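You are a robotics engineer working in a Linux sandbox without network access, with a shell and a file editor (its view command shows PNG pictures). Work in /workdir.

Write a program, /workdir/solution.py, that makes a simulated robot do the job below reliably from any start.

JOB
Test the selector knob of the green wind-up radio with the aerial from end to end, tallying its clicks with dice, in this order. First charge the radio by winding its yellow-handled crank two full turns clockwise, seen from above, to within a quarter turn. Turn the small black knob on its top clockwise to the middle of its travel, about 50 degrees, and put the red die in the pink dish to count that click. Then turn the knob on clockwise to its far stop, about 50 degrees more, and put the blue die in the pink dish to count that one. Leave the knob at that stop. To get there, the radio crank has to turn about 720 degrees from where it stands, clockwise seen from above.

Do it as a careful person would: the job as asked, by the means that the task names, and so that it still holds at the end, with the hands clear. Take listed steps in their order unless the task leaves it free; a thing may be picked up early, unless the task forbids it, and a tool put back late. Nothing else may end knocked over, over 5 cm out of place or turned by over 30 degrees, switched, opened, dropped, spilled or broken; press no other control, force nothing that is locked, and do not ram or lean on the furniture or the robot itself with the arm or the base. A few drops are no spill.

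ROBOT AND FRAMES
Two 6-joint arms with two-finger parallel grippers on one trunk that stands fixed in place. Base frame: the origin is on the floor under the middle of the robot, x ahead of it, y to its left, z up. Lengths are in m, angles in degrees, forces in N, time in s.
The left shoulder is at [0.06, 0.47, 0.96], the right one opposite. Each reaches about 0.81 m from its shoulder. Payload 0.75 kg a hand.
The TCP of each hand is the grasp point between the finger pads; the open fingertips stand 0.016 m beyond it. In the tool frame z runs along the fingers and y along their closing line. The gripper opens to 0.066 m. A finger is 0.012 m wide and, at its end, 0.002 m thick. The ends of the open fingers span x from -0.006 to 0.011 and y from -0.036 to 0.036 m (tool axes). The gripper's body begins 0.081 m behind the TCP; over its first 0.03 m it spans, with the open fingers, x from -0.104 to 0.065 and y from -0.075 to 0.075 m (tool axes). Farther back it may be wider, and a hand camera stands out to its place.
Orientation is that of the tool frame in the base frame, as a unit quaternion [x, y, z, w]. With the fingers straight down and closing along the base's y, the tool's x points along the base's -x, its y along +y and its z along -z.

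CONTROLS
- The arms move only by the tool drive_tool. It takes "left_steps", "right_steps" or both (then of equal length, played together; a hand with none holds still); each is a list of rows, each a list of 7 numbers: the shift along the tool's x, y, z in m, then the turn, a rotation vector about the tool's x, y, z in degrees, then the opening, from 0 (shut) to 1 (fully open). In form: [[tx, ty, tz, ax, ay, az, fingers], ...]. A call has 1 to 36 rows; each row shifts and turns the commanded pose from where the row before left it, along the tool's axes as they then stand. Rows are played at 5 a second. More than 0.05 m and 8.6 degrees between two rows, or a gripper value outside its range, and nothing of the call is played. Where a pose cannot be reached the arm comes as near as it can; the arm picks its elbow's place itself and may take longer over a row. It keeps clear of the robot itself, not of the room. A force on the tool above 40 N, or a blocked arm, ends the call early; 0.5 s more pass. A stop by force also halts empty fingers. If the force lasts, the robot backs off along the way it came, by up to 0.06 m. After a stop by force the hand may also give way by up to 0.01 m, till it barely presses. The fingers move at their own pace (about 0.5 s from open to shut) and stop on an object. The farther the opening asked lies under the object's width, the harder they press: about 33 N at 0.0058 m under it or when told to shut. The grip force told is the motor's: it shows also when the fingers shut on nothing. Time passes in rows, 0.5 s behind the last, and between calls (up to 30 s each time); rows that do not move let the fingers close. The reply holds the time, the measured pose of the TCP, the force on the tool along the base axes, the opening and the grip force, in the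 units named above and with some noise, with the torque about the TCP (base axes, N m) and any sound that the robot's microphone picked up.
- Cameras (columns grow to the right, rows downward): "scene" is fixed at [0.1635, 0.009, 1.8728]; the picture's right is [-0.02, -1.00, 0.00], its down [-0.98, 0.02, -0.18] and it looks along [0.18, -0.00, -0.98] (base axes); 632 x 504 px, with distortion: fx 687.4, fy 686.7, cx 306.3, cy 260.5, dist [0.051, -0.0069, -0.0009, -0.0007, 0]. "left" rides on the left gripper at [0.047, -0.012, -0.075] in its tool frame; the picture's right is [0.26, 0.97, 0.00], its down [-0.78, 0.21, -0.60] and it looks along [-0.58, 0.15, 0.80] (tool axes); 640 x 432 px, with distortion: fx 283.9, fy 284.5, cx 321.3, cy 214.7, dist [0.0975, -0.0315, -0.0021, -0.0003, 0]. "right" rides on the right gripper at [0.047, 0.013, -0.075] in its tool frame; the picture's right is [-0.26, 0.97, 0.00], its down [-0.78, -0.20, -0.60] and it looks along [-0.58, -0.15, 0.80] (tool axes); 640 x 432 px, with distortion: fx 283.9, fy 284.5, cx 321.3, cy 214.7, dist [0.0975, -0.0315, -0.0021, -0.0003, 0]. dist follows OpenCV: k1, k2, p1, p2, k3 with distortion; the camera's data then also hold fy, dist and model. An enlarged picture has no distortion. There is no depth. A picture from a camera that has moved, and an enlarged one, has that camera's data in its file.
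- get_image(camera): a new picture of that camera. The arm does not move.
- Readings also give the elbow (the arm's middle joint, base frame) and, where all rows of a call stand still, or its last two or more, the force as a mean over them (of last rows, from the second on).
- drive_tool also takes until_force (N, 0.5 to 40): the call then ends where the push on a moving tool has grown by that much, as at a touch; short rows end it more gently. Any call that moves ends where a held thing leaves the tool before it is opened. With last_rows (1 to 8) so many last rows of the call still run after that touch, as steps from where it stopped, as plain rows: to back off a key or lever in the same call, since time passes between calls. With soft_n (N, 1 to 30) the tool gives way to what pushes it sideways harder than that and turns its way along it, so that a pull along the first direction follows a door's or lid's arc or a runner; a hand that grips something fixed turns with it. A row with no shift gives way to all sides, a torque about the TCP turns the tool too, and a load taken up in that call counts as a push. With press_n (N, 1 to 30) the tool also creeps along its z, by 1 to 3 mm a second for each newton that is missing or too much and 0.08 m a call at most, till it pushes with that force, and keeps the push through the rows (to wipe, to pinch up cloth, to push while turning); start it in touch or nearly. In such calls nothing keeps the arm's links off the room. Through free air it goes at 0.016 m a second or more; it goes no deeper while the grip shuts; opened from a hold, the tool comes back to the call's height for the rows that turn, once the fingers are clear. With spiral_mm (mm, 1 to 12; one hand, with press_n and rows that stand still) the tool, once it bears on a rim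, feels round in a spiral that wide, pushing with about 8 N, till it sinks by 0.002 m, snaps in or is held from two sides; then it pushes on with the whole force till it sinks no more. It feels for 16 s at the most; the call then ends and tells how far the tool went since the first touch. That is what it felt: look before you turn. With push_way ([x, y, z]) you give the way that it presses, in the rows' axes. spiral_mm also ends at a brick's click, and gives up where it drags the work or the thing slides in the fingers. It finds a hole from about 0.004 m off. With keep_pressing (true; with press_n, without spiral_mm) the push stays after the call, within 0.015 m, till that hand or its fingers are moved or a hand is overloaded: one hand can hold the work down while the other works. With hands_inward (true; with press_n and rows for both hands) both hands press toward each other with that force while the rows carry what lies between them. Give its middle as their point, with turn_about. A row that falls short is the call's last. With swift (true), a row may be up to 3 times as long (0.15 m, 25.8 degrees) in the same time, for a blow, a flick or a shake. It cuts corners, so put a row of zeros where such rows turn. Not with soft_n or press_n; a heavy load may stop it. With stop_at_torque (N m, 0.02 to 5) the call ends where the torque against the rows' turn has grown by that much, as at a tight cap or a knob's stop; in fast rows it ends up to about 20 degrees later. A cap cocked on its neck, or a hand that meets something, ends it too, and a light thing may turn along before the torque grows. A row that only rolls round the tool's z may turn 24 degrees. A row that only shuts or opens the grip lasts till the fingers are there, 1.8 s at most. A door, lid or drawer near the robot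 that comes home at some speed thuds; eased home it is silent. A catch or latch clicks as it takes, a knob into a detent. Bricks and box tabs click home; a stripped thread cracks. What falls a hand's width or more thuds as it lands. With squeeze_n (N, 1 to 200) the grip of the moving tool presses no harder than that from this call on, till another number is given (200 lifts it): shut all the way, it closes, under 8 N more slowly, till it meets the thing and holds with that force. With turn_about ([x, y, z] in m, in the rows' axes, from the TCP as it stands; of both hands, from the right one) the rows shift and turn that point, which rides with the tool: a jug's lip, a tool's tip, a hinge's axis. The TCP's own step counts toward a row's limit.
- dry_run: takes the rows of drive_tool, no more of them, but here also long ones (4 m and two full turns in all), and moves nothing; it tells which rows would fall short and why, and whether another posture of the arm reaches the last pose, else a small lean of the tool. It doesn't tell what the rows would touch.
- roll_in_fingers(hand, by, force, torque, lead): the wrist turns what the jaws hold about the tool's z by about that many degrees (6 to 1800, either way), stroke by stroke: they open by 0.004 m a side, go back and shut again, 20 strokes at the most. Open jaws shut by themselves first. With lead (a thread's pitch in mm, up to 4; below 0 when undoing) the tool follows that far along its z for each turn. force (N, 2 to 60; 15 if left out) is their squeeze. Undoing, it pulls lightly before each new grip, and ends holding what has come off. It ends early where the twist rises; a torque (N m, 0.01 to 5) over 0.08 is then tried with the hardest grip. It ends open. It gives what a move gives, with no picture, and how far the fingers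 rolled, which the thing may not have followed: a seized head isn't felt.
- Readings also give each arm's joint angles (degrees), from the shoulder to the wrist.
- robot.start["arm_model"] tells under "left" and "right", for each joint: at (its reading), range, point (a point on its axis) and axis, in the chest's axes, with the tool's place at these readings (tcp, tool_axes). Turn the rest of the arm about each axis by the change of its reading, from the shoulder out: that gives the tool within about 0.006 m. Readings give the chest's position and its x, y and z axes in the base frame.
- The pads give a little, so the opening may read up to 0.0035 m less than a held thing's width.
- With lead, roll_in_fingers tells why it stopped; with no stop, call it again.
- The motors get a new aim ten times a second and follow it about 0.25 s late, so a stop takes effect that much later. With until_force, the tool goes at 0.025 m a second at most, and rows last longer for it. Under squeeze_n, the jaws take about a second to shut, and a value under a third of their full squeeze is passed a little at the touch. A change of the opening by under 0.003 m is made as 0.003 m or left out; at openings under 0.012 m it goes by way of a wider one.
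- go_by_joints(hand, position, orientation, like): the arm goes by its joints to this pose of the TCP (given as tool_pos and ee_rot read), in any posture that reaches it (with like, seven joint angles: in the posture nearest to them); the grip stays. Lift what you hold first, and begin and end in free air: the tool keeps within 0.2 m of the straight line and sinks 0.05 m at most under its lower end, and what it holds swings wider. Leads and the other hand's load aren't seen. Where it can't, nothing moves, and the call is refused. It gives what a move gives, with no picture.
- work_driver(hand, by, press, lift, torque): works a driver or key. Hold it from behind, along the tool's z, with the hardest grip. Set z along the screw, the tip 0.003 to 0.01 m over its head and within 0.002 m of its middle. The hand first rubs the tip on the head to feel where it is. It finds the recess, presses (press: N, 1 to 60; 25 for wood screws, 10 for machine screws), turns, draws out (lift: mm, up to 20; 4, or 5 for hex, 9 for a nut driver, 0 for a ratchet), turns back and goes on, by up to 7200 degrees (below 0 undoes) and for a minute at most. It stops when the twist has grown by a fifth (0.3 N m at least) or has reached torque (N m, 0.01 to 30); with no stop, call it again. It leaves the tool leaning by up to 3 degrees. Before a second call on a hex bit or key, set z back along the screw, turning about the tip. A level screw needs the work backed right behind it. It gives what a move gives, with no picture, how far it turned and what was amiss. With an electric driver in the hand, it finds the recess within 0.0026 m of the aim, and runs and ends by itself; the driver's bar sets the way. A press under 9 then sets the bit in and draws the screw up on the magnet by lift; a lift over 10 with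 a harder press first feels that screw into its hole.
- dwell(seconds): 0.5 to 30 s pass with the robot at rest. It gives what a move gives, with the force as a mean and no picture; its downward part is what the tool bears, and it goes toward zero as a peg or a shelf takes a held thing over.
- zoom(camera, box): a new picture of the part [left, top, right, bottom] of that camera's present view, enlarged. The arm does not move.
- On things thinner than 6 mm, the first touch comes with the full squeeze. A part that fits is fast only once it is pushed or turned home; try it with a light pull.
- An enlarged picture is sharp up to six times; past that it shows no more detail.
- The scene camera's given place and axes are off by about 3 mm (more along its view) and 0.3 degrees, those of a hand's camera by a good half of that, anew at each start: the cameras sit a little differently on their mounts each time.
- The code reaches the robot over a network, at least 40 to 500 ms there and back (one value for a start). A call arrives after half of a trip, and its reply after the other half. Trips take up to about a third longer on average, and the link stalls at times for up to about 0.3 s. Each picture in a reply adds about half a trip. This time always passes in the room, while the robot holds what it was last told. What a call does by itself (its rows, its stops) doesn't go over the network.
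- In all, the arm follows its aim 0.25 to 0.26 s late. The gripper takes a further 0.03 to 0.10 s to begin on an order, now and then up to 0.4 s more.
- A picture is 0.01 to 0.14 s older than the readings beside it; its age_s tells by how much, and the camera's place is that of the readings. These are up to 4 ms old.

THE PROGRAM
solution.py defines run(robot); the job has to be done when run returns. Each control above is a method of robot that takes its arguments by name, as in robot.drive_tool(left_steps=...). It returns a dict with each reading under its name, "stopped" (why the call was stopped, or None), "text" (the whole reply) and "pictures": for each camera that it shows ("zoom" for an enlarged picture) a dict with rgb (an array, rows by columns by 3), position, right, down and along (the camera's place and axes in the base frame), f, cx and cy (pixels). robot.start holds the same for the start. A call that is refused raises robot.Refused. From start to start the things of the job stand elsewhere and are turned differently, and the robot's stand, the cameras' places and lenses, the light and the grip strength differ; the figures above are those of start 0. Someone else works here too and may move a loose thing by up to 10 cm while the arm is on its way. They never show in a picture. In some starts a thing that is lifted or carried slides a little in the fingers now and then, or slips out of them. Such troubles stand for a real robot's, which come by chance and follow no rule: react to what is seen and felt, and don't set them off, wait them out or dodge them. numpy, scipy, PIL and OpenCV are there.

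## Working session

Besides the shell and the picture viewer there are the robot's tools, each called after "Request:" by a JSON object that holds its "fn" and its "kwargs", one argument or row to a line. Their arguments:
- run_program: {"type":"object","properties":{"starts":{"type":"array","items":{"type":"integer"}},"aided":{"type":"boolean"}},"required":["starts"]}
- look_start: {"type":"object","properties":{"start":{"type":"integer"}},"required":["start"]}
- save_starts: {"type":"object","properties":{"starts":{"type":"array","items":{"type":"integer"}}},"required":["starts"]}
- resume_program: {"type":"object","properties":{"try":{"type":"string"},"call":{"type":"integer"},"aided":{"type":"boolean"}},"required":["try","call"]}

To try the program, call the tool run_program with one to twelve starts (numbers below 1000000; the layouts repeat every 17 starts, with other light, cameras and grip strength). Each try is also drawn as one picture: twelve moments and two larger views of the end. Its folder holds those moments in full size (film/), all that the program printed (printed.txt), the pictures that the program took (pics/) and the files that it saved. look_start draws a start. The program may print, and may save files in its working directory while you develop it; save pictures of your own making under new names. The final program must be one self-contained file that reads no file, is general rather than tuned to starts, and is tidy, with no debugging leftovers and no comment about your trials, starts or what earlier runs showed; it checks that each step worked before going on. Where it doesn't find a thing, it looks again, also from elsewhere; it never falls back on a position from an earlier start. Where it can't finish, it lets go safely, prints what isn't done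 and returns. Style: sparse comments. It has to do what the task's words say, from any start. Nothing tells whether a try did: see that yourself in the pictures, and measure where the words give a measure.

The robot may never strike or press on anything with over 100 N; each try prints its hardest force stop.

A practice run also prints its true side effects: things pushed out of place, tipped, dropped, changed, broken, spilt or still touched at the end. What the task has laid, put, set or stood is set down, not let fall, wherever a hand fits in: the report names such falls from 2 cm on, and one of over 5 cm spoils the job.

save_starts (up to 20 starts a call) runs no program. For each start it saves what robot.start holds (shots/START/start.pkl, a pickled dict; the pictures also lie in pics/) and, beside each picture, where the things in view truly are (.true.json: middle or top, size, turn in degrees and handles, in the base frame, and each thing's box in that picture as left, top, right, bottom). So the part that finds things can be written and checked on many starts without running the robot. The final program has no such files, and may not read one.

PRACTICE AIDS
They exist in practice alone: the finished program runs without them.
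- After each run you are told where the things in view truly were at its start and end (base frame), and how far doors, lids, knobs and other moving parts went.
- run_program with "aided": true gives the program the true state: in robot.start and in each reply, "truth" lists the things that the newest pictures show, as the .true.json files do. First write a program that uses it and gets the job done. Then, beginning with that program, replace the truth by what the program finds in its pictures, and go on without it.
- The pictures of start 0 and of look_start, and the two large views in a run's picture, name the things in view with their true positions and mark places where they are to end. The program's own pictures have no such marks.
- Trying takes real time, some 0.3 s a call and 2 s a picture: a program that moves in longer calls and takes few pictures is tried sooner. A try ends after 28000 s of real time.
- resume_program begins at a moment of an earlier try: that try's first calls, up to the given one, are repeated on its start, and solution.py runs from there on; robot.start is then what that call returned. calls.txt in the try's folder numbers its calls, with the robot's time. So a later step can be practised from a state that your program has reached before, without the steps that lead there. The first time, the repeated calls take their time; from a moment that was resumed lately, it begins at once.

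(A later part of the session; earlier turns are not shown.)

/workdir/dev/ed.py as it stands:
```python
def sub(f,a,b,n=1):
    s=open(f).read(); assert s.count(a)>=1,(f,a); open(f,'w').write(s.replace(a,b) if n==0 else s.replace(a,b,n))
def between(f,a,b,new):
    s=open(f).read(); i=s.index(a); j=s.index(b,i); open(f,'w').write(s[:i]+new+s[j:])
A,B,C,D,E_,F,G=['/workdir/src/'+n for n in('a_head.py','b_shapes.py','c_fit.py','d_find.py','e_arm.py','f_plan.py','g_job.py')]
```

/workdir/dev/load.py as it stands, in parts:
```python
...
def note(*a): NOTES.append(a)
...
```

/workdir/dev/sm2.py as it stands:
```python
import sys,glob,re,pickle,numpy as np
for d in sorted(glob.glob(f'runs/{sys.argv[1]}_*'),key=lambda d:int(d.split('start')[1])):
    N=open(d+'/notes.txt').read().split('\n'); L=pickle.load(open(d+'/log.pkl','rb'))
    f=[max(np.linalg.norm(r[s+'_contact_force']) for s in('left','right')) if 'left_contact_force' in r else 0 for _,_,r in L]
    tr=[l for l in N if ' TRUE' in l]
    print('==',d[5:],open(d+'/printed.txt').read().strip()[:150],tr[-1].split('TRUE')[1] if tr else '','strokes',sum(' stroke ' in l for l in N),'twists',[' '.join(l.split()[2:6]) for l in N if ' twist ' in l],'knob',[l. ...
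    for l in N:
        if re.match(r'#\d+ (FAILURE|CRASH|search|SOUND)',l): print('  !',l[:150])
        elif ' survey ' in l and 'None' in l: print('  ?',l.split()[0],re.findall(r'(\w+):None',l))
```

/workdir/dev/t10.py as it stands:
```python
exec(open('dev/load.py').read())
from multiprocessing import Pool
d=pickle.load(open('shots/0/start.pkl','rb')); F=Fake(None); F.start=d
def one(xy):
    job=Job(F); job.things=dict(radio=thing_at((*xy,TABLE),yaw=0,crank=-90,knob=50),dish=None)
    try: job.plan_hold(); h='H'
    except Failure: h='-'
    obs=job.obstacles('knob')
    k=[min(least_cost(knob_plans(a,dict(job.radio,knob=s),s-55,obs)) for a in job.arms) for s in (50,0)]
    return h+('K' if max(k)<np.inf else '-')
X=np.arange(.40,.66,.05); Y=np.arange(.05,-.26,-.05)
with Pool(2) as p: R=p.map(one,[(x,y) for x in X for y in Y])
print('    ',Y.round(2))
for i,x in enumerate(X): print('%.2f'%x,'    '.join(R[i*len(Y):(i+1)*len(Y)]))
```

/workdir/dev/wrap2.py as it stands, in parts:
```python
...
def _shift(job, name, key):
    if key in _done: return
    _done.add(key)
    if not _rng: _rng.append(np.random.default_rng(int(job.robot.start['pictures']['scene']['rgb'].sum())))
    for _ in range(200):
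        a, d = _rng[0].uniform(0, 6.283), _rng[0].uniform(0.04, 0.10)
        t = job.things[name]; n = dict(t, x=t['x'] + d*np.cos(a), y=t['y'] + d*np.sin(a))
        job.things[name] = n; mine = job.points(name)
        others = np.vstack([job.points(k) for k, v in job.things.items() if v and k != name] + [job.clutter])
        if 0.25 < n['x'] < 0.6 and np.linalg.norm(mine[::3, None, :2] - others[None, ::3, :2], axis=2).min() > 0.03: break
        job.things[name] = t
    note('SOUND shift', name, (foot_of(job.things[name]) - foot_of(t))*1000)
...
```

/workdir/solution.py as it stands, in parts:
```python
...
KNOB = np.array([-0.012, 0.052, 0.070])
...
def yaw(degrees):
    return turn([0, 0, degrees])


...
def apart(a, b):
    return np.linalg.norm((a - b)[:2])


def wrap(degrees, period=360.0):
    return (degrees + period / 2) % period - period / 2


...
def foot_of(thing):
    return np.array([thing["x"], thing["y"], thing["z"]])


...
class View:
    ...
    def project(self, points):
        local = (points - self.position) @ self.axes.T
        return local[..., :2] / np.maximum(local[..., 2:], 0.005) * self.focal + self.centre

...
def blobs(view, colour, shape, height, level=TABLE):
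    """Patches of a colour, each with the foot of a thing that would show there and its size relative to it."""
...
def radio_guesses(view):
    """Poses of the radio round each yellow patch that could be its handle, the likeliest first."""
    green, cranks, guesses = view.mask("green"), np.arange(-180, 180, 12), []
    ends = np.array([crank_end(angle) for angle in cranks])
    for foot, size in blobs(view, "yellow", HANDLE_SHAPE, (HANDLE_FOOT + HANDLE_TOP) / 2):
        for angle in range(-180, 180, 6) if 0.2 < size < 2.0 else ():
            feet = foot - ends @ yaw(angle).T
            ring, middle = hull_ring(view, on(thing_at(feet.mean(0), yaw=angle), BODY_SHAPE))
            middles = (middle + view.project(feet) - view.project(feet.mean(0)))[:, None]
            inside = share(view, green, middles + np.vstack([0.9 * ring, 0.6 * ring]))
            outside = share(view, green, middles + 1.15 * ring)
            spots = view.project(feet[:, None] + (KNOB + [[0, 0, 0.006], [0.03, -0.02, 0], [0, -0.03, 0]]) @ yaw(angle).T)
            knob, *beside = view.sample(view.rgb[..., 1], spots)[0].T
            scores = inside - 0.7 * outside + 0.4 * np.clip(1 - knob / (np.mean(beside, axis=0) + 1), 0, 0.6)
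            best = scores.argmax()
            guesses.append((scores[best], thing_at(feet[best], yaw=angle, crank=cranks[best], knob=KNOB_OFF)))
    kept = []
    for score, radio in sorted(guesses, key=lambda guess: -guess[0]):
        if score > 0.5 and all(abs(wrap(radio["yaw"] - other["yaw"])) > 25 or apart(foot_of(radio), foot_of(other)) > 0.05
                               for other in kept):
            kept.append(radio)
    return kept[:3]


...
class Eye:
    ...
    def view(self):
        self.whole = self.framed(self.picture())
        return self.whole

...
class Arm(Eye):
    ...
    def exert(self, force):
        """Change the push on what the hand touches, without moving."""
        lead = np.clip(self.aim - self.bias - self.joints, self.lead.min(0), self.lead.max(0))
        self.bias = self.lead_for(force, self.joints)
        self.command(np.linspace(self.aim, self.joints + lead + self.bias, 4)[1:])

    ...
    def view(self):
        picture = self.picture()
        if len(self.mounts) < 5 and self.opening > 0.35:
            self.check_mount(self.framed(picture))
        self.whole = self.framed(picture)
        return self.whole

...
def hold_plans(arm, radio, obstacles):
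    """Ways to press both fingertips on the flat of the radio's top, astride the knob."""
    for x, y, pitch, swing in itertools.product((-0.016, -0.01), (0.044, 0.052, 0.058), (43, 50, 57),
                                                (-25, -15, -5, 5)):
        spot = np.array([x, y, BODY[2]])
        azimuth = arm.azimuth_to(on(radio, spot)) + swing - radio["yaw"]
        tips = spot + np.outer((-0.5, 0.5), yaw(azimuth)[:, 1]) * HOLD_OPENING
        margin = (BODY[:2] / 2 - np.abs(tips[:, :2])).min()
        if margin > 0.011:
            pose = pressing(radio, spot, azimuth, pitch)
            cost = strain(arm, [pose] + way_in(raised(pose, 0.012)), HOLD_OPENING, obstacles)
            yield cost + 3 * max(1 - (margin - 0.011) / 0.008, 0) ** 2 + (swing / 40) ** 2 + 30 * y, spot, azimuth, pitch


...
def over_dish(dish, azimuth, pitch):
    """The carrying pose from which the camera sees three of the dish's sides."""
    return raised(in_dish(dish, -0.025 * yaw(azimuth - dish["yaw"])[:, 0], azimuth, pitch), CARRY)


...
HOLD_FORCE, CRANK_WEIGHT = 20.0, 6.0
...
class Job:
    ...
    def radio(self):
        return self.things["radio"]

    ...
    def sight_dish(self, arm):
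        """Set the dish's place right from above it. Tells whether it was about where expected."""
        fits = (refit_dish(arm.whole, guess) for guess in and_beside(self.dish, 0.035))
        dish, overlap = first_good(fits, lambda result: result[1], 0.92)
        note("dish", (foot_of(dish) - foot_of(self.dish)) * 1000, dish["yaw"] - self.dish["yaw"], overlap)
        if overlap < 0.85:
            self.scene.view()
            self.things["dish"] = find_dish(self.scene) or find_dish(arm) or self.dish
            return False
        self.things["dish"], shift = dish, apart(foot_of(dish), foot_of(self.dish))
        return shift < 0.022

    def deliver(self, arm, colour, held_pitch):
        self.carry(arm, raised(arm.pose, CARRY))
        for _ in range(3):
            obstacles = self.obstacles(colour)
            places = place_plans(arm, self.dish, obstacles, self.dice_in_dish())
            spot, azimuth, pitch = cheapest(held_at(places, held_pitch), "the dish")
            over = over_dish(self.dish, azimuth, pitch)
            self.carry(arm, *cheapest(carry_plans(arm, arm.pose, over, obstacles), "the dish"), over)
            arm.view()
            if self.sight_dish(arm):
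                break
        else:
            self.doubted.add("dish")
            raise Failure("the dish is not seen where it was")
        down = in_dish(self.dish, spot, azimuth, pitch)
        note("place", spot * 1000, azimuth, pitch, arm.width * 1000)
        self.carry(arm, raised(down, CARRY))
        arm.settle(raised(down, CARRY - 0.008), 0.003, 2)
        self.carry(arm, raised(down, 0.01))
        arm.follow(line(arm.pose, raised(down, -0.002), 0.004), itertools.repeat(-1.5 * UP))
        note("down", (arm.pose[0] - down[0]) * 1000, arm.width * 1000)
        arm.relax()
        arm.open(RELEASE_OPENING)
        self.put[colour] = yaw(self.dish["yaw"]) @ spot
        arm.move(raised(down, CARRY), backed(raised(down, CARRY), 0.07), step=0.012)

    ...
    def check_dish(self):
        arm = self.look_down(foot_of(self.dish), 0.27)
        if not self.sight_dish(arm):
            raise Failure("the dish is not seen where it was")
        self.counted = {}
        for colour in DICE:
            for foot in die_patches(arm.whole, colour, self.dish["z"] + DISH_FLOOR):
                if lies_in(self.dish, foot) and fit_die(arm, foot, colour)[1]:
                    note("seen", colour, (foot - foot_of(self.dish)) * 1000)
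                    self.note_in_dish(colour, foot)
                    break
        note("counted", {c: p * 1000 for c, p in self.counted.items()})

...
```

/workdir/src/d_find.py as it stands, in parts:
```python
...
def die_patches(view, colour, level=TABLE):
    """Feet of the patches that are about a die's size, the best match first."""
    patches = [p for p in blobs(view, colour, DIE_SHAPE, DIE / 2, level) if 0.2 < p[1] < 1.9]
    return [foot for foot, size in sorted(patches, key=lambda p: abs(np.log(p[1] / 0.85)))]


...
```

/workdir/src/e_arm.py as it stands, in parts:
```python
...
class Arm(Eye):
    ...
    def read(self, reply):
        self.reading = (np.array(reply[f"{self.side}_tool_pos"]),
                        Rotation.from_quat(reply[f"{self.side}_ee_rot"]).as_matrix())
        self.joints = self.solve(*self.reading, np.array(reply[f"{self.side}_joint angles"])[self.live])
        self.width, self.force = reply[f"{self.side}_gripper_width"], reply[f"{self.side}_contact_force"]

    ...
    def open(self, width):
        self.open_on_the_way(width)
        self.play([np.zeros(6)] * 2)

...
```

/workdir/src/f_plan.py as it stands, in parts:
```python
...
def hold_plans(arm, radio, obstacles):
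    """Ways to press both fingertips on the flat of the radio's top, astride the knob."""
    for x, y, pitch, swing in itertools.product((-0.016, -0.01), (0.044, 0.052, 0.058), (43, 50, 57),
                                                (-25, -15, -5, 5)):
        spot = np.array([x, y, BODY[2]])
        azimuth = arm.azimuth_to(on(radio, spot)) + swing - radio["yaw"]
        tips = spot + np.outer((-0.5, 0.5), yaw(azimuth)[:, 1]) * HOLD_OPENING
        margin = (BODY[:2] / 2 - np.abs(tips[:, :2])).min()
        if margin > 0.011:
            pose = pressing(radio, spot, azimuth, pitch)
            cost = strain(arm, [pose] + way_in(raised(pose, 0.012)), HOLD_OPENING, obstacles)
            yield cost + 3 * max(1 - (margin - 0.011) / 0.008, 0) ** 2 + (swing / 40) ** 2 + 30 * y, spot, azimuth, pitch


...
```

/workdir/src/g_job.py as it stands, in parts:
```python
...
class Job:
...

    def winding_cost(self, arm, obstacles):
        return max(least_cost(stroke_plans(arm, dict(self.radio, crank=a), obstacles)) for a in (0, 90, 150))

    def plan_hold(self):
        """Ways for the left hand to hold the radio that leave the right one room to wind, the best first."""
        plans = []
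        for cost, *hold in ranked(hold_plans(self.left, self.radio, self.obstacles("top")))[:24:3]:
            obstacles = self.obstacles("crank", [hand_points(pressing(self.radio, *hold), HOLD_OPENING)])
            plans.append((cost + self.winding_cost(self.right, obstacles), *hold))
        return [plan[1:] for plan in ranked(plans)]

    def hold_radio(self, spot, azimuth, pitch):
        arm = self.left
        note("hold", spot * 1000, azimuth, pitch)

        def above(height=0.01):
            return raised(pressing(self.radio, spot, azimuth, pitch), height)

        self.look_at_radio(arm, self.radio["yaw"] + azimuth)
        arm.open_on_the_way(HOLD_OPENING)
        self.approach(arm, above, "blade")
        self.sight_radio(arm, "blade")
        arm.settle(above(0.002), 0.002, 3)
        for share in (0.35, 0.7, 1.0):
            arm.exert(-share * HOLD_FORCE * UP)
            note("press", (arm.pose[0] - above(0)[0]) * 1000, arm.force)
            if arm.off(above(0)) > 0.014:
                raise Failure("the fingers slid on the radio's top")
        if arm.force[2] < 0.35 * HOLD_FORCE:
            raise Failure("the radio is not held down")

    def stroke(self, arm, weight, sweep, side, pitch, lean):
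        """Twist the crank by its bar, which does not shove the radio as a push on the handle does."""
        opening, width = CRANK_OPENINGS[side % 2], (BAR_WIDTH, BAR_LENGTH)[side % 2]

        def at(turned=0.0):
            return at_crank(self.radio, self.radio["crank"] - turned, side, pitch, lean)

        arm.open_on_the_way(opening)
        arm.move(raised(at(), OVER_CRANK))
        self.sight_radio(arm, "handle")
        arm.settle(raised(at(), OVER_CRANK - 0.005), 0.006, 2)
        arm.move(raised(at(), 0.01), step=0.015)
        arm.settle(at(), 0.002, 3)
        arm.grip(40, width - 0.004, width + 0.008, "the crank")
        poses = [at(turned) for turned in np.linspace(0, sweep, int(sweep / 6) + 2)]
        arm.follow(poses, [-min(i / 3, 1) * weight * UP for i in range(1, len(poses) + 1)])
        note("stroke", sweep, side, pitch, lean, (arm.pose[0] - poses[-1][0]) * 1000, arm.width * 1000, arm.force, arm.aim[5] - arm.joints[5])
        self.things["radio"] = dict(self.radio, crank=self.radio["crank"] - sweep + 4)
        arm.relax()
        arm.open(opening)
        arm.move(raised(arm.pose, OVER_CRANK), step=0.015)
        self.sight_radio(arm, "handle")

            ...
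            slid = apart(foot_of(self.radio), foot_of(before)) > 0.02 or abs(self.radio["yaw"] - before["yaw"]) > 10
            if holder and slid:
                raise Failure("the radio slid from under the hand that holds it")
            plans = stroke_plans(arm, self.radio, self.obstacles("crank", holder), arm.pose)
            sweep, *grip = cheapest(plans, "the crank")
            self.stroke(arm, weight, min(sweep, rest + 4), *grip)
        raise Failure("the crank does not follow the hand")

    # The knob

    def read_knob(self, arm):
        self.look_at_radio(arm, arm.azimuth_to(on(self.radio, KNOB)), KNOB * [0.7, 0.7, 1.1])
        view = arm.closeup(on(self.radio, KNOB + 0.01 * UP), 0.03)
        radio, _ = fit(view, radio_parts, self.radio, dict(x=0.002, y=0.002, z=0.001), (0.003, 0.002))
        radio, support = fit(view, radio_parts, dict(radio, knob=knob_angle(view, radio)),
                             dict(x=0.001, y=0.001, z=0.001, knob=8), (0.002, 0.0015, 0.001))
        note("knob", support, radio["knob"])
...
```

```bash
cd /workdir && export OMP_NUM_THREADS=1 OPENBLAS_NUM_THREADS=1 && cat > /tmp/e.py <<'E'
exec(open('/workdir/dev/ed.py').read())
old=open('/workdir/dev/src_021/g_job.py').read()
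def part(a,b): i=old.index(a); return old[i:old.index(b,i)]
between(G,'    def winding_cost','        note("hold"',part('    def plan_hold','        note("hold"'))
between(G,'    def stroke(','    # The knob',part('    def stroke(','    # The knob').replace('held_at','before'))
E
python3 /tmp/e.py; diff dev/src_021/g_job.py src/g_job.py | grep -c .; sed 's/(43, 50, 57)/(43, 50, 57, 64)/' -i src/f_plan.py; python3 dev/t10.py;  sed 's/(43, 50, 57, 64)/(43, 50, 57)/' -i src/f_plan.py; sed -n '/def plan_hold/,/# The knob/p' src/g_job.py | grep -v 'note(' | head -80
```

```text
117
     [ 0.05  0.   -0.05 -0.1  -0.15 -0.2  -0.25]
0.40 HK    HK    HK    HK    HK    HK    HK
0.45 HK    HK    HK    HK    HK    HK    HK
0.50 -K    HK    HK    HK    HK    HK    -K
0.55 -K    -K    HK    HK    HK    HK    -K
0.60 -K    -K    --    HK    HK    -K    -K
0.65 --    --    --    --    --    -K    -K
    def plan_hold(self):
        plans = []
        for cost, *hold in ranked(hold_plans(self.left, self.radio, self.obstacles("top")))[:24:3]:
            obstacles = self.obstacles("crank", [hand_points(pressing(self.radio, *hold), HOLD_OPENING)])
            strokes = [least_cost(stroke_plans(self.right, dict(self.radio, crank=a), obstacles))
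                       for a in (0, 90, 150)]
            plans.append((cost + max(strokes), *hold))
        return cheapest(plans, "hold the radio")

    def hold_radio(self):
        arm, (spot, azimuth, pitch) = self.left, self.plan_hold()

        def above(height=0.01):
            return raised(pressing(self.radio, spot, azimuth, pitch), height)

        self.look_at_radio(arm, self.radio["yaw"] + azimuth)
        arm.open_on_the_way(HOLD_OPENING)
        self.approach(arm, above, "blade")
        self.sight_radio(arm, "blade")
        arm.settle(above(0.002), 0.002, 3)
        for share in (0.35, 0.7, 1.0):
            arm.exert(-share * HOLD_FORCE * UP)
            if arm.off(above(0)) > 0.014:
                raise Failure("the fingers slid on the radio's top")
        if arm.force[2] < 0.35 * HOLD_FORCE:
            raise Failure("the radio is not held down")

    def stroke(self, sweep, side, pitch, lean):
        """Twist the crank by its bar, which does not shove the radio as a push on the handle does."""
        arm, opening, width = self.right, CRANK_OPENINGS[side % 2], (BAR_WIDTH, BAR_LENGTH)[side % 2]

        def at(turned=0.0):
            return at_crank(self.radio, self.radio["crank"] - turned, side, pitch, lean)

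        arm.open_on_the_way(opening)
        arm.move(raised(at(), OVER_CRANK))
        self.sight_radio(arm, "handle")
        arm.settle(raised(at(), OVER_CRANK - 0.005), 0.006, 2)
        arm.move(raised(at(), 0.01), step=0.015)
        arm.settle(at(), 0.002, 3)
        arm.grip(40, width - 0.004, width + 0.008, "the crank")
        poses = [at(turned) for turned in np.linspace(0, sweep, int(sweep / 6) + 2)]
        arm.follow(poses, [-min(i / 3, 1) * CRANK_WEIGHT * UP for i in range(1, len(poses) + 1)])
        self.things["radio"] = dict(self.radio, crank=self.radio["crank"] - sweep + 4)
        arm.relax()
        arm.open(opening)
        arm.move(raised(arm.pose, OVER_CRANK), step=0.015)
        self.sight_radio(arm, "handle")

    def wind(self):
        self.survey("radio")
        if self.still_to_wind() < 25:
            return
        self.hold_radio()
        arm, before = self.right, self.radio
        self.look_at_radio(arm, arm.azimuth_to(foot_of(self.radio)) + 15)
        for _ in range(20):
            rest = self.still_to_wind()
            if rest < 15:
                return self.let_go()
            if apart(foot_of(self.radio), foot_of(before)) > 0.02 or abs(self.radio["yaw"] - before["yaw"]) > 10:
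                raise Failure("the radio slid from under the hand that holds it")
            obstacles = self.obstacles("crank", [hand_points(self.left.pose, HOLD_OPENING)])
            sweep, *grip = cheapest(stroke_plans(arm, self.radio, obstacles, arm.pose), "the crank")
            self.stroke(min(sweep, rest + 4), *grip)
        raise Failure("the crank does not follow the hand")

    # The knob
```

```bash
cd /workdir && cat > /tmp/e.py <<'E'
exec(open('/workdir/dev/ed.py').read())
sub(F,'(43, 50, 57),','(43, 50, 57, 64),')
sub(F,'''            yield cost + 3 * max(1 - (margin - 0.011) / 0.008, 0) ** 2 + (swing / 40) ** 2 + 30 * y, spot, azimuth, pitch
''','''            cost += 3 * max(1 - (margin - 0.011) / 0.008, 0) ** 2 + (swing / 40) ** 2 + 30 * y + 8 * (pitch > 60)
            yield cost, spot, azimuth, pitch
''')
E
python3 /tmp/e.py; sed -i 's/uniform(0.04, 0.10)/uniform(0.025, 0.09)/' dev/wrap2.py; cat src/*.py dev/wrap.py dev/wrap2.py > solution.py; python3 -c "import solution"
```

```text
(no output)
```

Request:
{"fn": "run_program", "kwargs": {
  "starts": [22,29,23,31,25],
  "aided": true
}}

```text
start 22: the program ran to its end; ended at 580 s after 307 calls; force stops 0; side effects: none; picture: runs/024_start22/film.png
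truly, at the start (base frame, m): radio crank middle [0.55, -0.155, 0.843], turned to 0.0 degrees (shut 0.0, open 360.0); wind-up radio mode dial middle [0.538, -0.048, 0.829], turned to 0.0 degrees (shut 0.0, open 100.0); number die middle [0.393, 0.134, 0.759], turned -31.0 degrees; sweet dish middle [0.509, 0.064, 0.765], turned 71.0 degrees; number die middle [0.425, -0.06, 0.759], turned -79.0 degrees; tag printer print button middle [0.574, 0.252, 0.788], slid to -0.0 (shut 0.0, open 0.003); wind-up radio middle [0.55, -0.1, 0.85], turned -90.0 degrees; tag printer u button middle [0.602, 0.238, 0.788], slid to -0.0 (shut 0.0, open 0.003); plastic drawer tag middle [0.52, 0.29, 0.753], turned -90.0 degrees; tag printer t button middle [0.602, 0.267, 0.788], slid to -0.0 (shut 0.0, open 0.003); counting coin bank zero button middle [0.695, 0.083, 0.851], slid to -0.0 (shut 0.0, open 0.003); tag printer k button middle [0.628, 0.238, 0.788], slid to -0.0 (shut 0.0, open 0.003); tag printer s button middle [0.602, 0.296, 0.788], slid to -0.0 (shut 0.0, open 0.003); tag printer g button middle [0.628, 0.267, 0.788], slid to -0.0 (shut 0.0, open 0.003); tag printer r button middle [0.602, 0.325, 0.788], slid to -0.0 (shut 0.0, open 0.003); tag printer e button middle [0.628, 0.296, 0.788], slid to -0.0 (shut 0.0, open 0.003)
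truly, at the end (base frame, m): radio crank middle [0.546, -0.157, 0.843], turned to 724.1 degrees (shut 0.0, open 360.0); wind-up radio mode dial middle [0.538, -0.05, 0.829], turned to 100.0 degrees (shut 0.0, open 100.0); number die middle [0.5, 0.074, 0.763], turned -22.0 degrees; sweet dish middle [0.513, 0.061, 0.765], turned 71.0 degrees; number die middle [0.523, 0.051, 0.763], turned -43.0 degrees; battery tester test button middle [0.577, 0.56, 0.778], slid to -0.0 (shut 0.0, open 0.003); block battery middle [0.535, 0.465, 0.758], turned -90.0 degrees
truly, parts that move: radio crank turns from 0 (shut) to 360 (open) degrees: 0 at the start, -0.3 to 724.1 on the way, 724.1 at the end; wind-up radio mode dial turns from 0 (shut) to 100 (open) degrees: 0 at the start, 0 to 100 on the way, 100 at the end; tag printer print button slides from 0 (shut) to 3 (open) mm: -0 at the start, -0 to -0 on the way, -0 at the end; tag printer u button slides from 0 (shut) to 3 (open) mm: -0 at the start, -0 to -0 on the way, -0 at the end; tag printer t button slides from 0 (shut) to 3 (open) mm: -0 at the start, -0 to -0 on the way, -0 at the end; counting coin bank zero button slides from 0 (shut) to 3 (open) mm: -0 at the start, -0 to -0 on the way, -0 at the end; tag printer k button slides from 0 (shut) to 3 (open) mm: -0 at the start, -0 to -0 on the way, -0 at the end; tag printer s button slides from 0 (shut) to 3 (open) mm: -0 at the start, -0 to -0 on the way, -0 at the end
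Done.

start 29: the program ran to its end; ended at 537 s after 281 calls; force stops 0; side effects: none; picture: runs/024_start29/film.png
truly, at the start (base frame, m): radio crank middle [0.5, -0.155, 0.843], turned to 0.0 degrees (shut 0.0, open 360.0); wind-up radio mode dial middle [0.488, -0.048, 0.829], turned to 0.0 degrees (shut 0.0, open 100.0); number die middle [0.359, 0.178, 0.759], turned -130.0 degrees; sweet dish middle [0.451, 0.14, 0.765], turned 82.0 degrees; number die middle [0.407, 0.046, 0.759], turned 179.0 degrees; wind-up radio middle [0.5, -0.1, 0.85], turned -90.0 degrees; tag printer print button middle [0.524, 0.252, 0.788], slid to -0.0 (shut 0.0, open 0.003); badge blank middle [0.485, -0.32, 0.753], turned 22.0 degrees; tag printer u button middle [0.552, 0.238, 0.788], slid to -0.0 (shut 0.0, open 0.003); plastic drawer tag middle [0.47, 0.29, 0.753], turned -90.0 degrees; tag printer t button middle [0.552, 0.267, 0.788], slid to -0.0 (shut 0.0, open 0.003); tag printer k button middle [0.578, 0.238, 0.788], slid to -0.0 (shut 0.0, open 0.003); counting coin bank zero button middle [0.645, 0.083, 0.851], slid to -0.0 (shut 0.0, open 0.003); tag printer s button middle [0.552, 0.296, 0.788], slid to -0.0 (shut 0.0, open 0.003); tag printer g button middle [0.578, 0.267, 0.788], slid to -0.0 (shut 0.0, open 0.003); badge blank middle [0.485, -0.38, 0.753], turned -34.0 degrees
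truly, at the end (base frame, m): radio crank middle [0.489, -0.159, 0.843], turned to 721.3 degrees (shut 0.0, open 360.0); wind-up radio mode dial middle [0.484, -0.051, 0.829], turned to 100.0 degrees (shut 0.0, open 100.0); number die middle [0.485, 0.126, 0.763], turned -109.0 degrees; sweet dish middle [0.451, 0.14, 0.765], turned 82.0 degrees; number die middle [0.442, 0.142, 0.763], turned -111.0 degrees; badge blank middle [0.485, -0.44, 0.753], turned -19.0 degrees
truly, parts that move: radio crank turns from 0 (shut) to 360 (open) degrees: 0 at the start, 0 to 721.3 on the way, 721.3 at the end; wind-up radio mode dial turns from 0 (shut) to 100 (open) degrees: 0 at the start, 0 to 100 on the way, 100 at the end; tag printer print button slides from 0 (shut) to 3 (open) mm: -0 at the start, -0 to -0 on the way, -0 at the end; tag printer u button slides from 0 (shut) to 3 (open) mm: -0 at the start, -0 to -0 on the way, -0 at the end; tag printer t button slides from 0 (shut) to 3 (open) mm: -0 at the start, -0 to -0 on the way, -0 at the end; tag printer k button slides from 0 (shut) to 3 (open) mm: -0 at the start, -0 to -0 on the way, -0 at the end; counting coin bank zero button slides from 0 (shut) to 3 (open) mm: -0 at the start, -0 to -0 on the way, -0 at the end; tag printer s button slides from 0 (shut) to 3 (open) mm: -0 at the start, -0 to -0 on the way, -0 at the end
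Done.

start 23: the program ran to its end; ended at 656 s after 310 calls; force stops 0; side effects: none; picture: runs/024_start23/film.png
truly, at the start (base frame, m): radio crank middle [0.55, -0.155, 0.843], turned to 0.0 degrees (shut 0.0, open 360.0); wind-up radio mode dial middle [0.538, -0.048, 0.829], turned to 0.0 degrees (shut 0.0, open 100.0); number die middle [0.418, 0.292, 0.759], turned 89.0 degrees; sweet dish middle [0.579, 0.1, 0.765], turned -156.0 degrees; number die middle [0.341, 0.155, 0.759], turned 93.0 degrees; tag printer print button middle [0.574, 0.252, 0.788], slid to -0.0 (shut 0.0, open 0.003); plastic drawer tag middle [0.52, 0.29, 0.753], turned -90.0 degrees; tag printer u button middle [0.602, 0.238, 0.788], slid to -0.0 (shut 0.0, open 0.003); tag printer t button middle [0.602, 0.267, 0.788], slid to -0.0 (shut 0.0, open 0.003); tag printer k button middle [0.628, 0.238, 0.788], slid to -0.0 (shut 0.0, open 0.003); tag printer s button middle [0.602, 0.296, 0.788], slid to -0.0 (shut 0.0, open 0.003); wind-up radio middle [0.55, -0.1, 0.85], turned -90.0 degrees; tag printer g button middle [0.628, 0.267, 0.788], slid to -0.0 (shut 0.0, open 0.003); tag printer r button middle [0.602, 0.325, 0.788], slid to -0.0 (shut 0.0, open 0.003); counting coin bank zero button middle [0.695, 0.083, 0.851], slid to -0.0 (shut 0.0, open 0.003); tag printer clear button middle [0.574, 0.368, 0.788], slid to -0.0 (shut 0.0, open 0.003)
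truly, at the end (base frame, m): radio crank middle [0.536, -0.159, 0.843], turned to 722.9 degrees (shut 0.0, open 360.0); wind-up radio mode dial middle [0.534, -0.052, 0.829], turned to 100.0 degrees (shut 0.0, open 100.0); number die middle [0.572, 0.097, 0.763], turned 14.0 degrees; sweet dish middle [0.579, 0.1, 0.765], turned -156.0 degrees; number die middle [0.599, 0.08, 0.763], turned 144.0 degrees
truly, parts that move: radio crank turns from 0 (shut) to 360 (open) degrees: 0 at the start, 0 to 722.9 on the way, 722.9 at the end; wind-up radio mode dial turns from 0 (shut) to 100 (open) degrees: 0 at the start, 0 to 100 on the way, 100 at the end; tag printer print button slides from 0 (shut) to 3 (open) mm: -0 at the start, -0 to -0 on the way, -0 at the end; tag printer u button slides from 0 (shut) to 3 (open) mm: -0 at the start, -0 to -0 on the way, -0 at the end; tag printer t button slides from 0 (shut) to 3 (open) mm: -0 at the start, -0 to -0 on the way, -0 at the end; tag printer k button slides from 0 (shut) to 3 (open) mm: -0 at the start, -0 to -0 on the way, -0 at the end; tag printer s button slides from 0 (shut) to 3 (open) mm: -0 at the start, -0 to -0 on the way, -0 at the end; tag printer g button slides from 0 (shut) to 3 (open) mm: -0 at the start, -0 to -0 on the way, -0 at the end
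Done.

start 31: the program ran to its end; ended at 582 s after 289 calls; force stops 0; side effects: none; picture: runs/024_start31/film.png
truly, at the start (base frame, m): radio crank middle [0.5, -0.205, 0.843], turned to 0.0 degrees (shut 0.0, open 360.0); wind-up radio mode dial middle [0.488, -0.098, 0.829], turned to 0.0 degrees (shut 0.0, open 100.0); number die middle [0.434, 0.171, 0.759], turned -119.0 degrees; sweet dish middle [0.524, 0.049, 0.765], turned 146.0 degrees; number die middle [0.414, 0.11, 0.759], turned 37.0 degrees; wind-up radio middle [0.5, -0.15, 0.85], turned -90.0 degrees; tag printer print button middle [0.524, 0.202, 0.788], slid to -0.0 (shut 0.0, open 0.003); plastic drawer tag middle [0.47, 0.24, 0.753], turned -90.0 degrees; tag printer u button middle [0.552, 0.188, 0.788], slid to -0.0 (shut 0.0, open 0.003); badge blank middle [0.485, -0.37, 0.753], turned 22.0 degrees; tag printer t button middle [0.552, 0.217, 0.788], slid to -0.0 (shut 0.0, open 0.003); tag printer k button middle [0.578, 0.188, 0.788], slid to -0.0 (shut 0.0, open 0.003); tag printer s button middle [0.552, 0.246, 0.788], slid to -0.0 (shut 0.0, open 0.003); counting coin bank zero button middle [0.645, 0.033, 0.851], slid to -0.0 (shut 0.0, open 0.003); tag printer g button middle [0.578, 0.217, 0.788], slid to -0.0 (shut 0.0, open 0.003); tag printer r button middle [0.552, 0.275, 0.788], slid to -0.0 (shut 0.0, open 0.003)
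truly, at the end (base frame, m): radio crank middle [0.482, -0.211, 0.843], turned to 719.8 degrees (shut 0.0, open 360.0); wind-up radio mode dial middle [0.481, -0.104, 0.829], turned to 100.0 degrees (shut 0.0, open 100.0); number die middle [0.52, 0.061, 0.763], turned -112.0 degrees; sweet dish middle [0.524, 0.049, 0.765], turned 146.0 degrees; number die middle [0.542, 0.035, 0.763], turned 48.0 degrees; badge blank middle [0.485, -0.49, 0.753], turned -19.0 degrees; badge press lever middle [0.693, -0.46, 1.045], turned to -0.0 degrees (shut 0.0, open 60.0); badge blank middle [0.485, -0.43, 0.753], turned -34.0 degrees
truly, parts that move: radio crank turns from 0 (shut) to 360 (open) degrees: 0 at the start, 0 to 719.8 on the way, 719.8 at the end; wind-up radio mode dial turns from 0 (shut) to 100 (open) degrees: 0 at the start, 0 to 100 on the way, 100 at the end; tag printer print button slides from 0 (shut) to 3 (open) mm: -0 at the start, -0 to -0 on the way, -0 at the end; tag printer u button slides from 0 (shut) to 3 (open) mm: -0 at the start, -0 to -0 on the way, -0 at the end; tag printer t button slides from 0 (shut) to 3 (open) mm: -0 at the start, -0 to -0 on the way, -0 at the end; tag printer k button slides from 0 (shut) to 3 (open) mm: -0 at the start, -0 to -0 on the way, -0 at the end; tag printer s button slides from 0 (shut) to 3 (open) mm: -0 at the start, -0 to -0 on the way, -0 at the end; counting coin bank zero button slides from 0 (shut) to 3 (open) mm: -0 at the start, -0 to -0 on the way, -0 at the end
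Done.

start 25: the program ran to its end; ended at 539 s after 287 calls; force stops 0; side effects: none; picture: runs/024_start25/film.png
truly, at the start (base frame, m): radio crank middle [0.5, -0.155, 0.843], turned to 0.0 degrees (shut 0.0, open 360.0); wind-up radio mode dial middle [0.488, -0.048, 0.829], turned to 0.0 degrees (shut 0.0, open 100.0); number die middle [0.433, 0.117, 0.759], turned 94.0 degrees; sweet dish middle [0.536, 0.113, 0.765], turned -19.0 degrees; number die middle [0.434, 0.08, 0.759], turned 86.0 degrees; tag printer print button middle [0.524, 0.252, 0.788], slid to -0.0 (shut 0.0, open 0.003); tag printer u button middle [0.552, 0.238, 0.788], slid to -0.0 (shut 0.0, open 0.003); plastic drawer tag middle [0.47, 0.29, 0.753], turned -90.0 degrees; tag printer t button middle [0.552, 0.267, 0.788], slid to -0.0 (shut 0.0, open 0.003); tag printer k button middle [0.578, 0.238, 0.788], slid to -0.0 (shut 0.0, open 0.003); counting coin bank zero button middle [0.645, 0.083, 0.851], slid to -0.0 (shut 0.0, open 0.003); wind-up radio middle [0.5, -0.1, 0.85], turned -90.0 degrees; tag printer s button middle [0.552, 0.296, 0.788], slid to -0.0 (shut 0.0, open 0.003); tag printer g button middle [0.578, 0.267, 0.788], slid to -0.0 (shut 0.0, open 0.003); tag printer r button middle [0.552, 0.325, 0.788], slid to -0.0 (shut 0.0, open 0.003); tag printer e button middle [0.578, 0.296, 0.788], slid to -0.0 (shut 0.0, open 0.003)
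truly, at the end (base frame, m): radio crank middle [0.486, -0.161, 0.843], turned to 714.7 degrees (shut 0.0, open 360.0); wind-up radio mode dial middle [0.484, -0.053, 0.829], turned to 100.0 degrees (shut 0.0, open 100.0); number die middle [0.547, 0.1, 0.763], turned 144.0 degrees; sweet dish middle [0.536, 0.113, 0.765], turned -19.0 degrees; number die middle [0.522, 0.127, 0.763], turned 74.0 degrees
truly, parts that move: radio crank turns from 0 (shut) to 360 (open) degrees: 0 at the start, -0.3 to 714.7 on the way, 714.7 at the end; wind-up radio mode dial turns from 0 (shut) to 100 (open) degrees: 0 at the start, 0 to 100 on the way, 100 at the end; tag printer print button slides from 0 (shut) to 3 (open) mm: -0 at the start, -0 to -0 on the way, -0 at the end; tag printer u button slides from 0 (shut) to 3 (open) mm: -0 at the start, -0 to -0 on the way, -0 at the end; tag printer t button slides from 0 (shut) to 3 (open) mm: -0 at the start, -0 to -0 on the way, -0 at the end; tag printer k button slides from 0 (shut) to 3 (open) mm: -0 at the start, -0 to -0 on the way, -0 at the end; counting coin bank zero button slides from 0 (shut) to 3 (open) mm: -0 at the start, -0 to -0 on the way, -0 at the end; tag printer s button slides from 0 (shut) to 3 (open) mm: -0 at the start, -0 to -0 on the way, -0 at the end
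Done.
```

```bash
cd /workdir && python3 dev/sm2.py 024 | cut -c1-330
```

```text
== 024_start22 Done.  [549.0 -133.0 -0.8 724.1 100.0] strokes 10 twists ['right 0 34 4', 'right 1 26 -4'] knob ['51.1', '-1.3', '-1.6', '-48.7'] maxF 33 @ 258 []
  ! #11 SOUND shift radio [24.7 -30.8 0.0]
  ! #15 FAILURE the radio is not seen where it was
  ! #190 SOUND shift red [37.9 -19.0 0.0]
  ! #194 FAILURE the red die is not seen where it was
  ! #216 SOUND shift dish [29.9 37.1 0.0]
  ! #238 SOUND shift radio [-17.4 -51.1 0.0]
  ! #241 FAILURE the radio is not seen where it was
  ! #287 SOUND shift dish [-61.6 27.5 0.0]
== 024_start23 Done.  [539.0 -135.0 -4.9 722.9 100.0] strokes 10 twists ['right 0 34 4', 'right 1 26 -4'] knob ['52.8', '-0.84', '-0.56', '-48.7'] maxF 30 @ 214 []
  ! #9 SOUND shift radio [-31.4 -67.5 0.0]
  ! #13 FAILURE the radio is not seen where it was
  ! #181 SOUND shift red [32.7 -60.4 0.0]
  ! #186 FAILURE the red die is not seen where it was
  ! #208 SOUND shift dish [-81.5 5.5 0.0]
  ? #232 ['ra']
  ! #236 search radio (558 -133 749 y-4.0 c-99.4 k49.7)
  ! #241 search radio (549 -104 750 y-2.0 c-92.5 k4.4)
  ! #242 SOUND shift radio [-16.9 -34.9 0.0]
  ! #245 FAILURE the radio is not seen where it was
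  ! #291 SOUND shift dish [-68.8 12.9 0.0]
== 024_start25 Done.  [486.0 -136.0 -6.9 714.7 100.0] strokes 8 twists ['right 0 26 4', 'right 1 26 0'] knob ['50.0', '0.99', '0.75', '-49.3'] maxF 31 @ 270 []
  ! #11 SOUND shift radio [-47.1 -25.2 0.0]
  ! #15 FAILURE the radio is not seen where it was
  ! #169 SOUND shift red [-0.5 36.0 0.0]
  ! #174 FAILURE the red die is not seen where it was
  ! #196 SOUND shift dish [13.5 -21.9 0.0]
  ! #219 SOUND shift radio [-35.9 0.6 0.0]
  ! #222 FAILURE the radio is not seen where it was
  ! #268 SOUND shift dish [6.7 -43.4 0.0]
== 024_start29 Done.  [491.0 -134.0 -3.5 721.3 100.0] strokes 8 twists ['right 0 26 0', 'right 1 26 0'] knob ['51.5', '-2.3', '-1.9', '-49.0'] maxF 31 @ 83 []
  ! #11 SOUND shift radio [17.6 36.4 0.0]
  ! #15 FAILURE the radio is not seen where it was
  ! #166 SOUND shift red [4.7 25.3 0.0]
  ! #170 FAILURE the red die is not seen where it was
  ! #191 SOUND shift dish [64.9 -28.9 0.0]
  ! #212 SOUND shift radio [37.2 -50.2 0.0]
  ! #215 FAILURE the radio is not seen where it was
  ! #261 SOUND shift dish [-80.8 38.0 0.0]
== 024_start31 Done.  [484.0 -186.0 -6.2 719.8 100.0] strokes 8 twists ['right 0 26 0', 'right 1 26 0'] knob ['52.0', '-1.3', '-1.3', '-48.6'] maxF 30 @ 44 []
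  ! #11 SOUND shift radio [-6.8 -47.3 0.0]
  ! #17 FAILURE the radio is not seen where it was
  ! #170 SOUND shift red [-28.3 66.0 0.0]
  ! #174 FAILURE the red die is not seen where it was
  ! #194 SOUND shift dish [-42.4 -20.1 0.0]
  ! #216 SOUND shift radio [60.4 -4.7 0.0]
  ! #219 FAILURE the radio is not seen where it was
  ! #269 SOUND shift dish [-28.9 -15.7 0.0]
```

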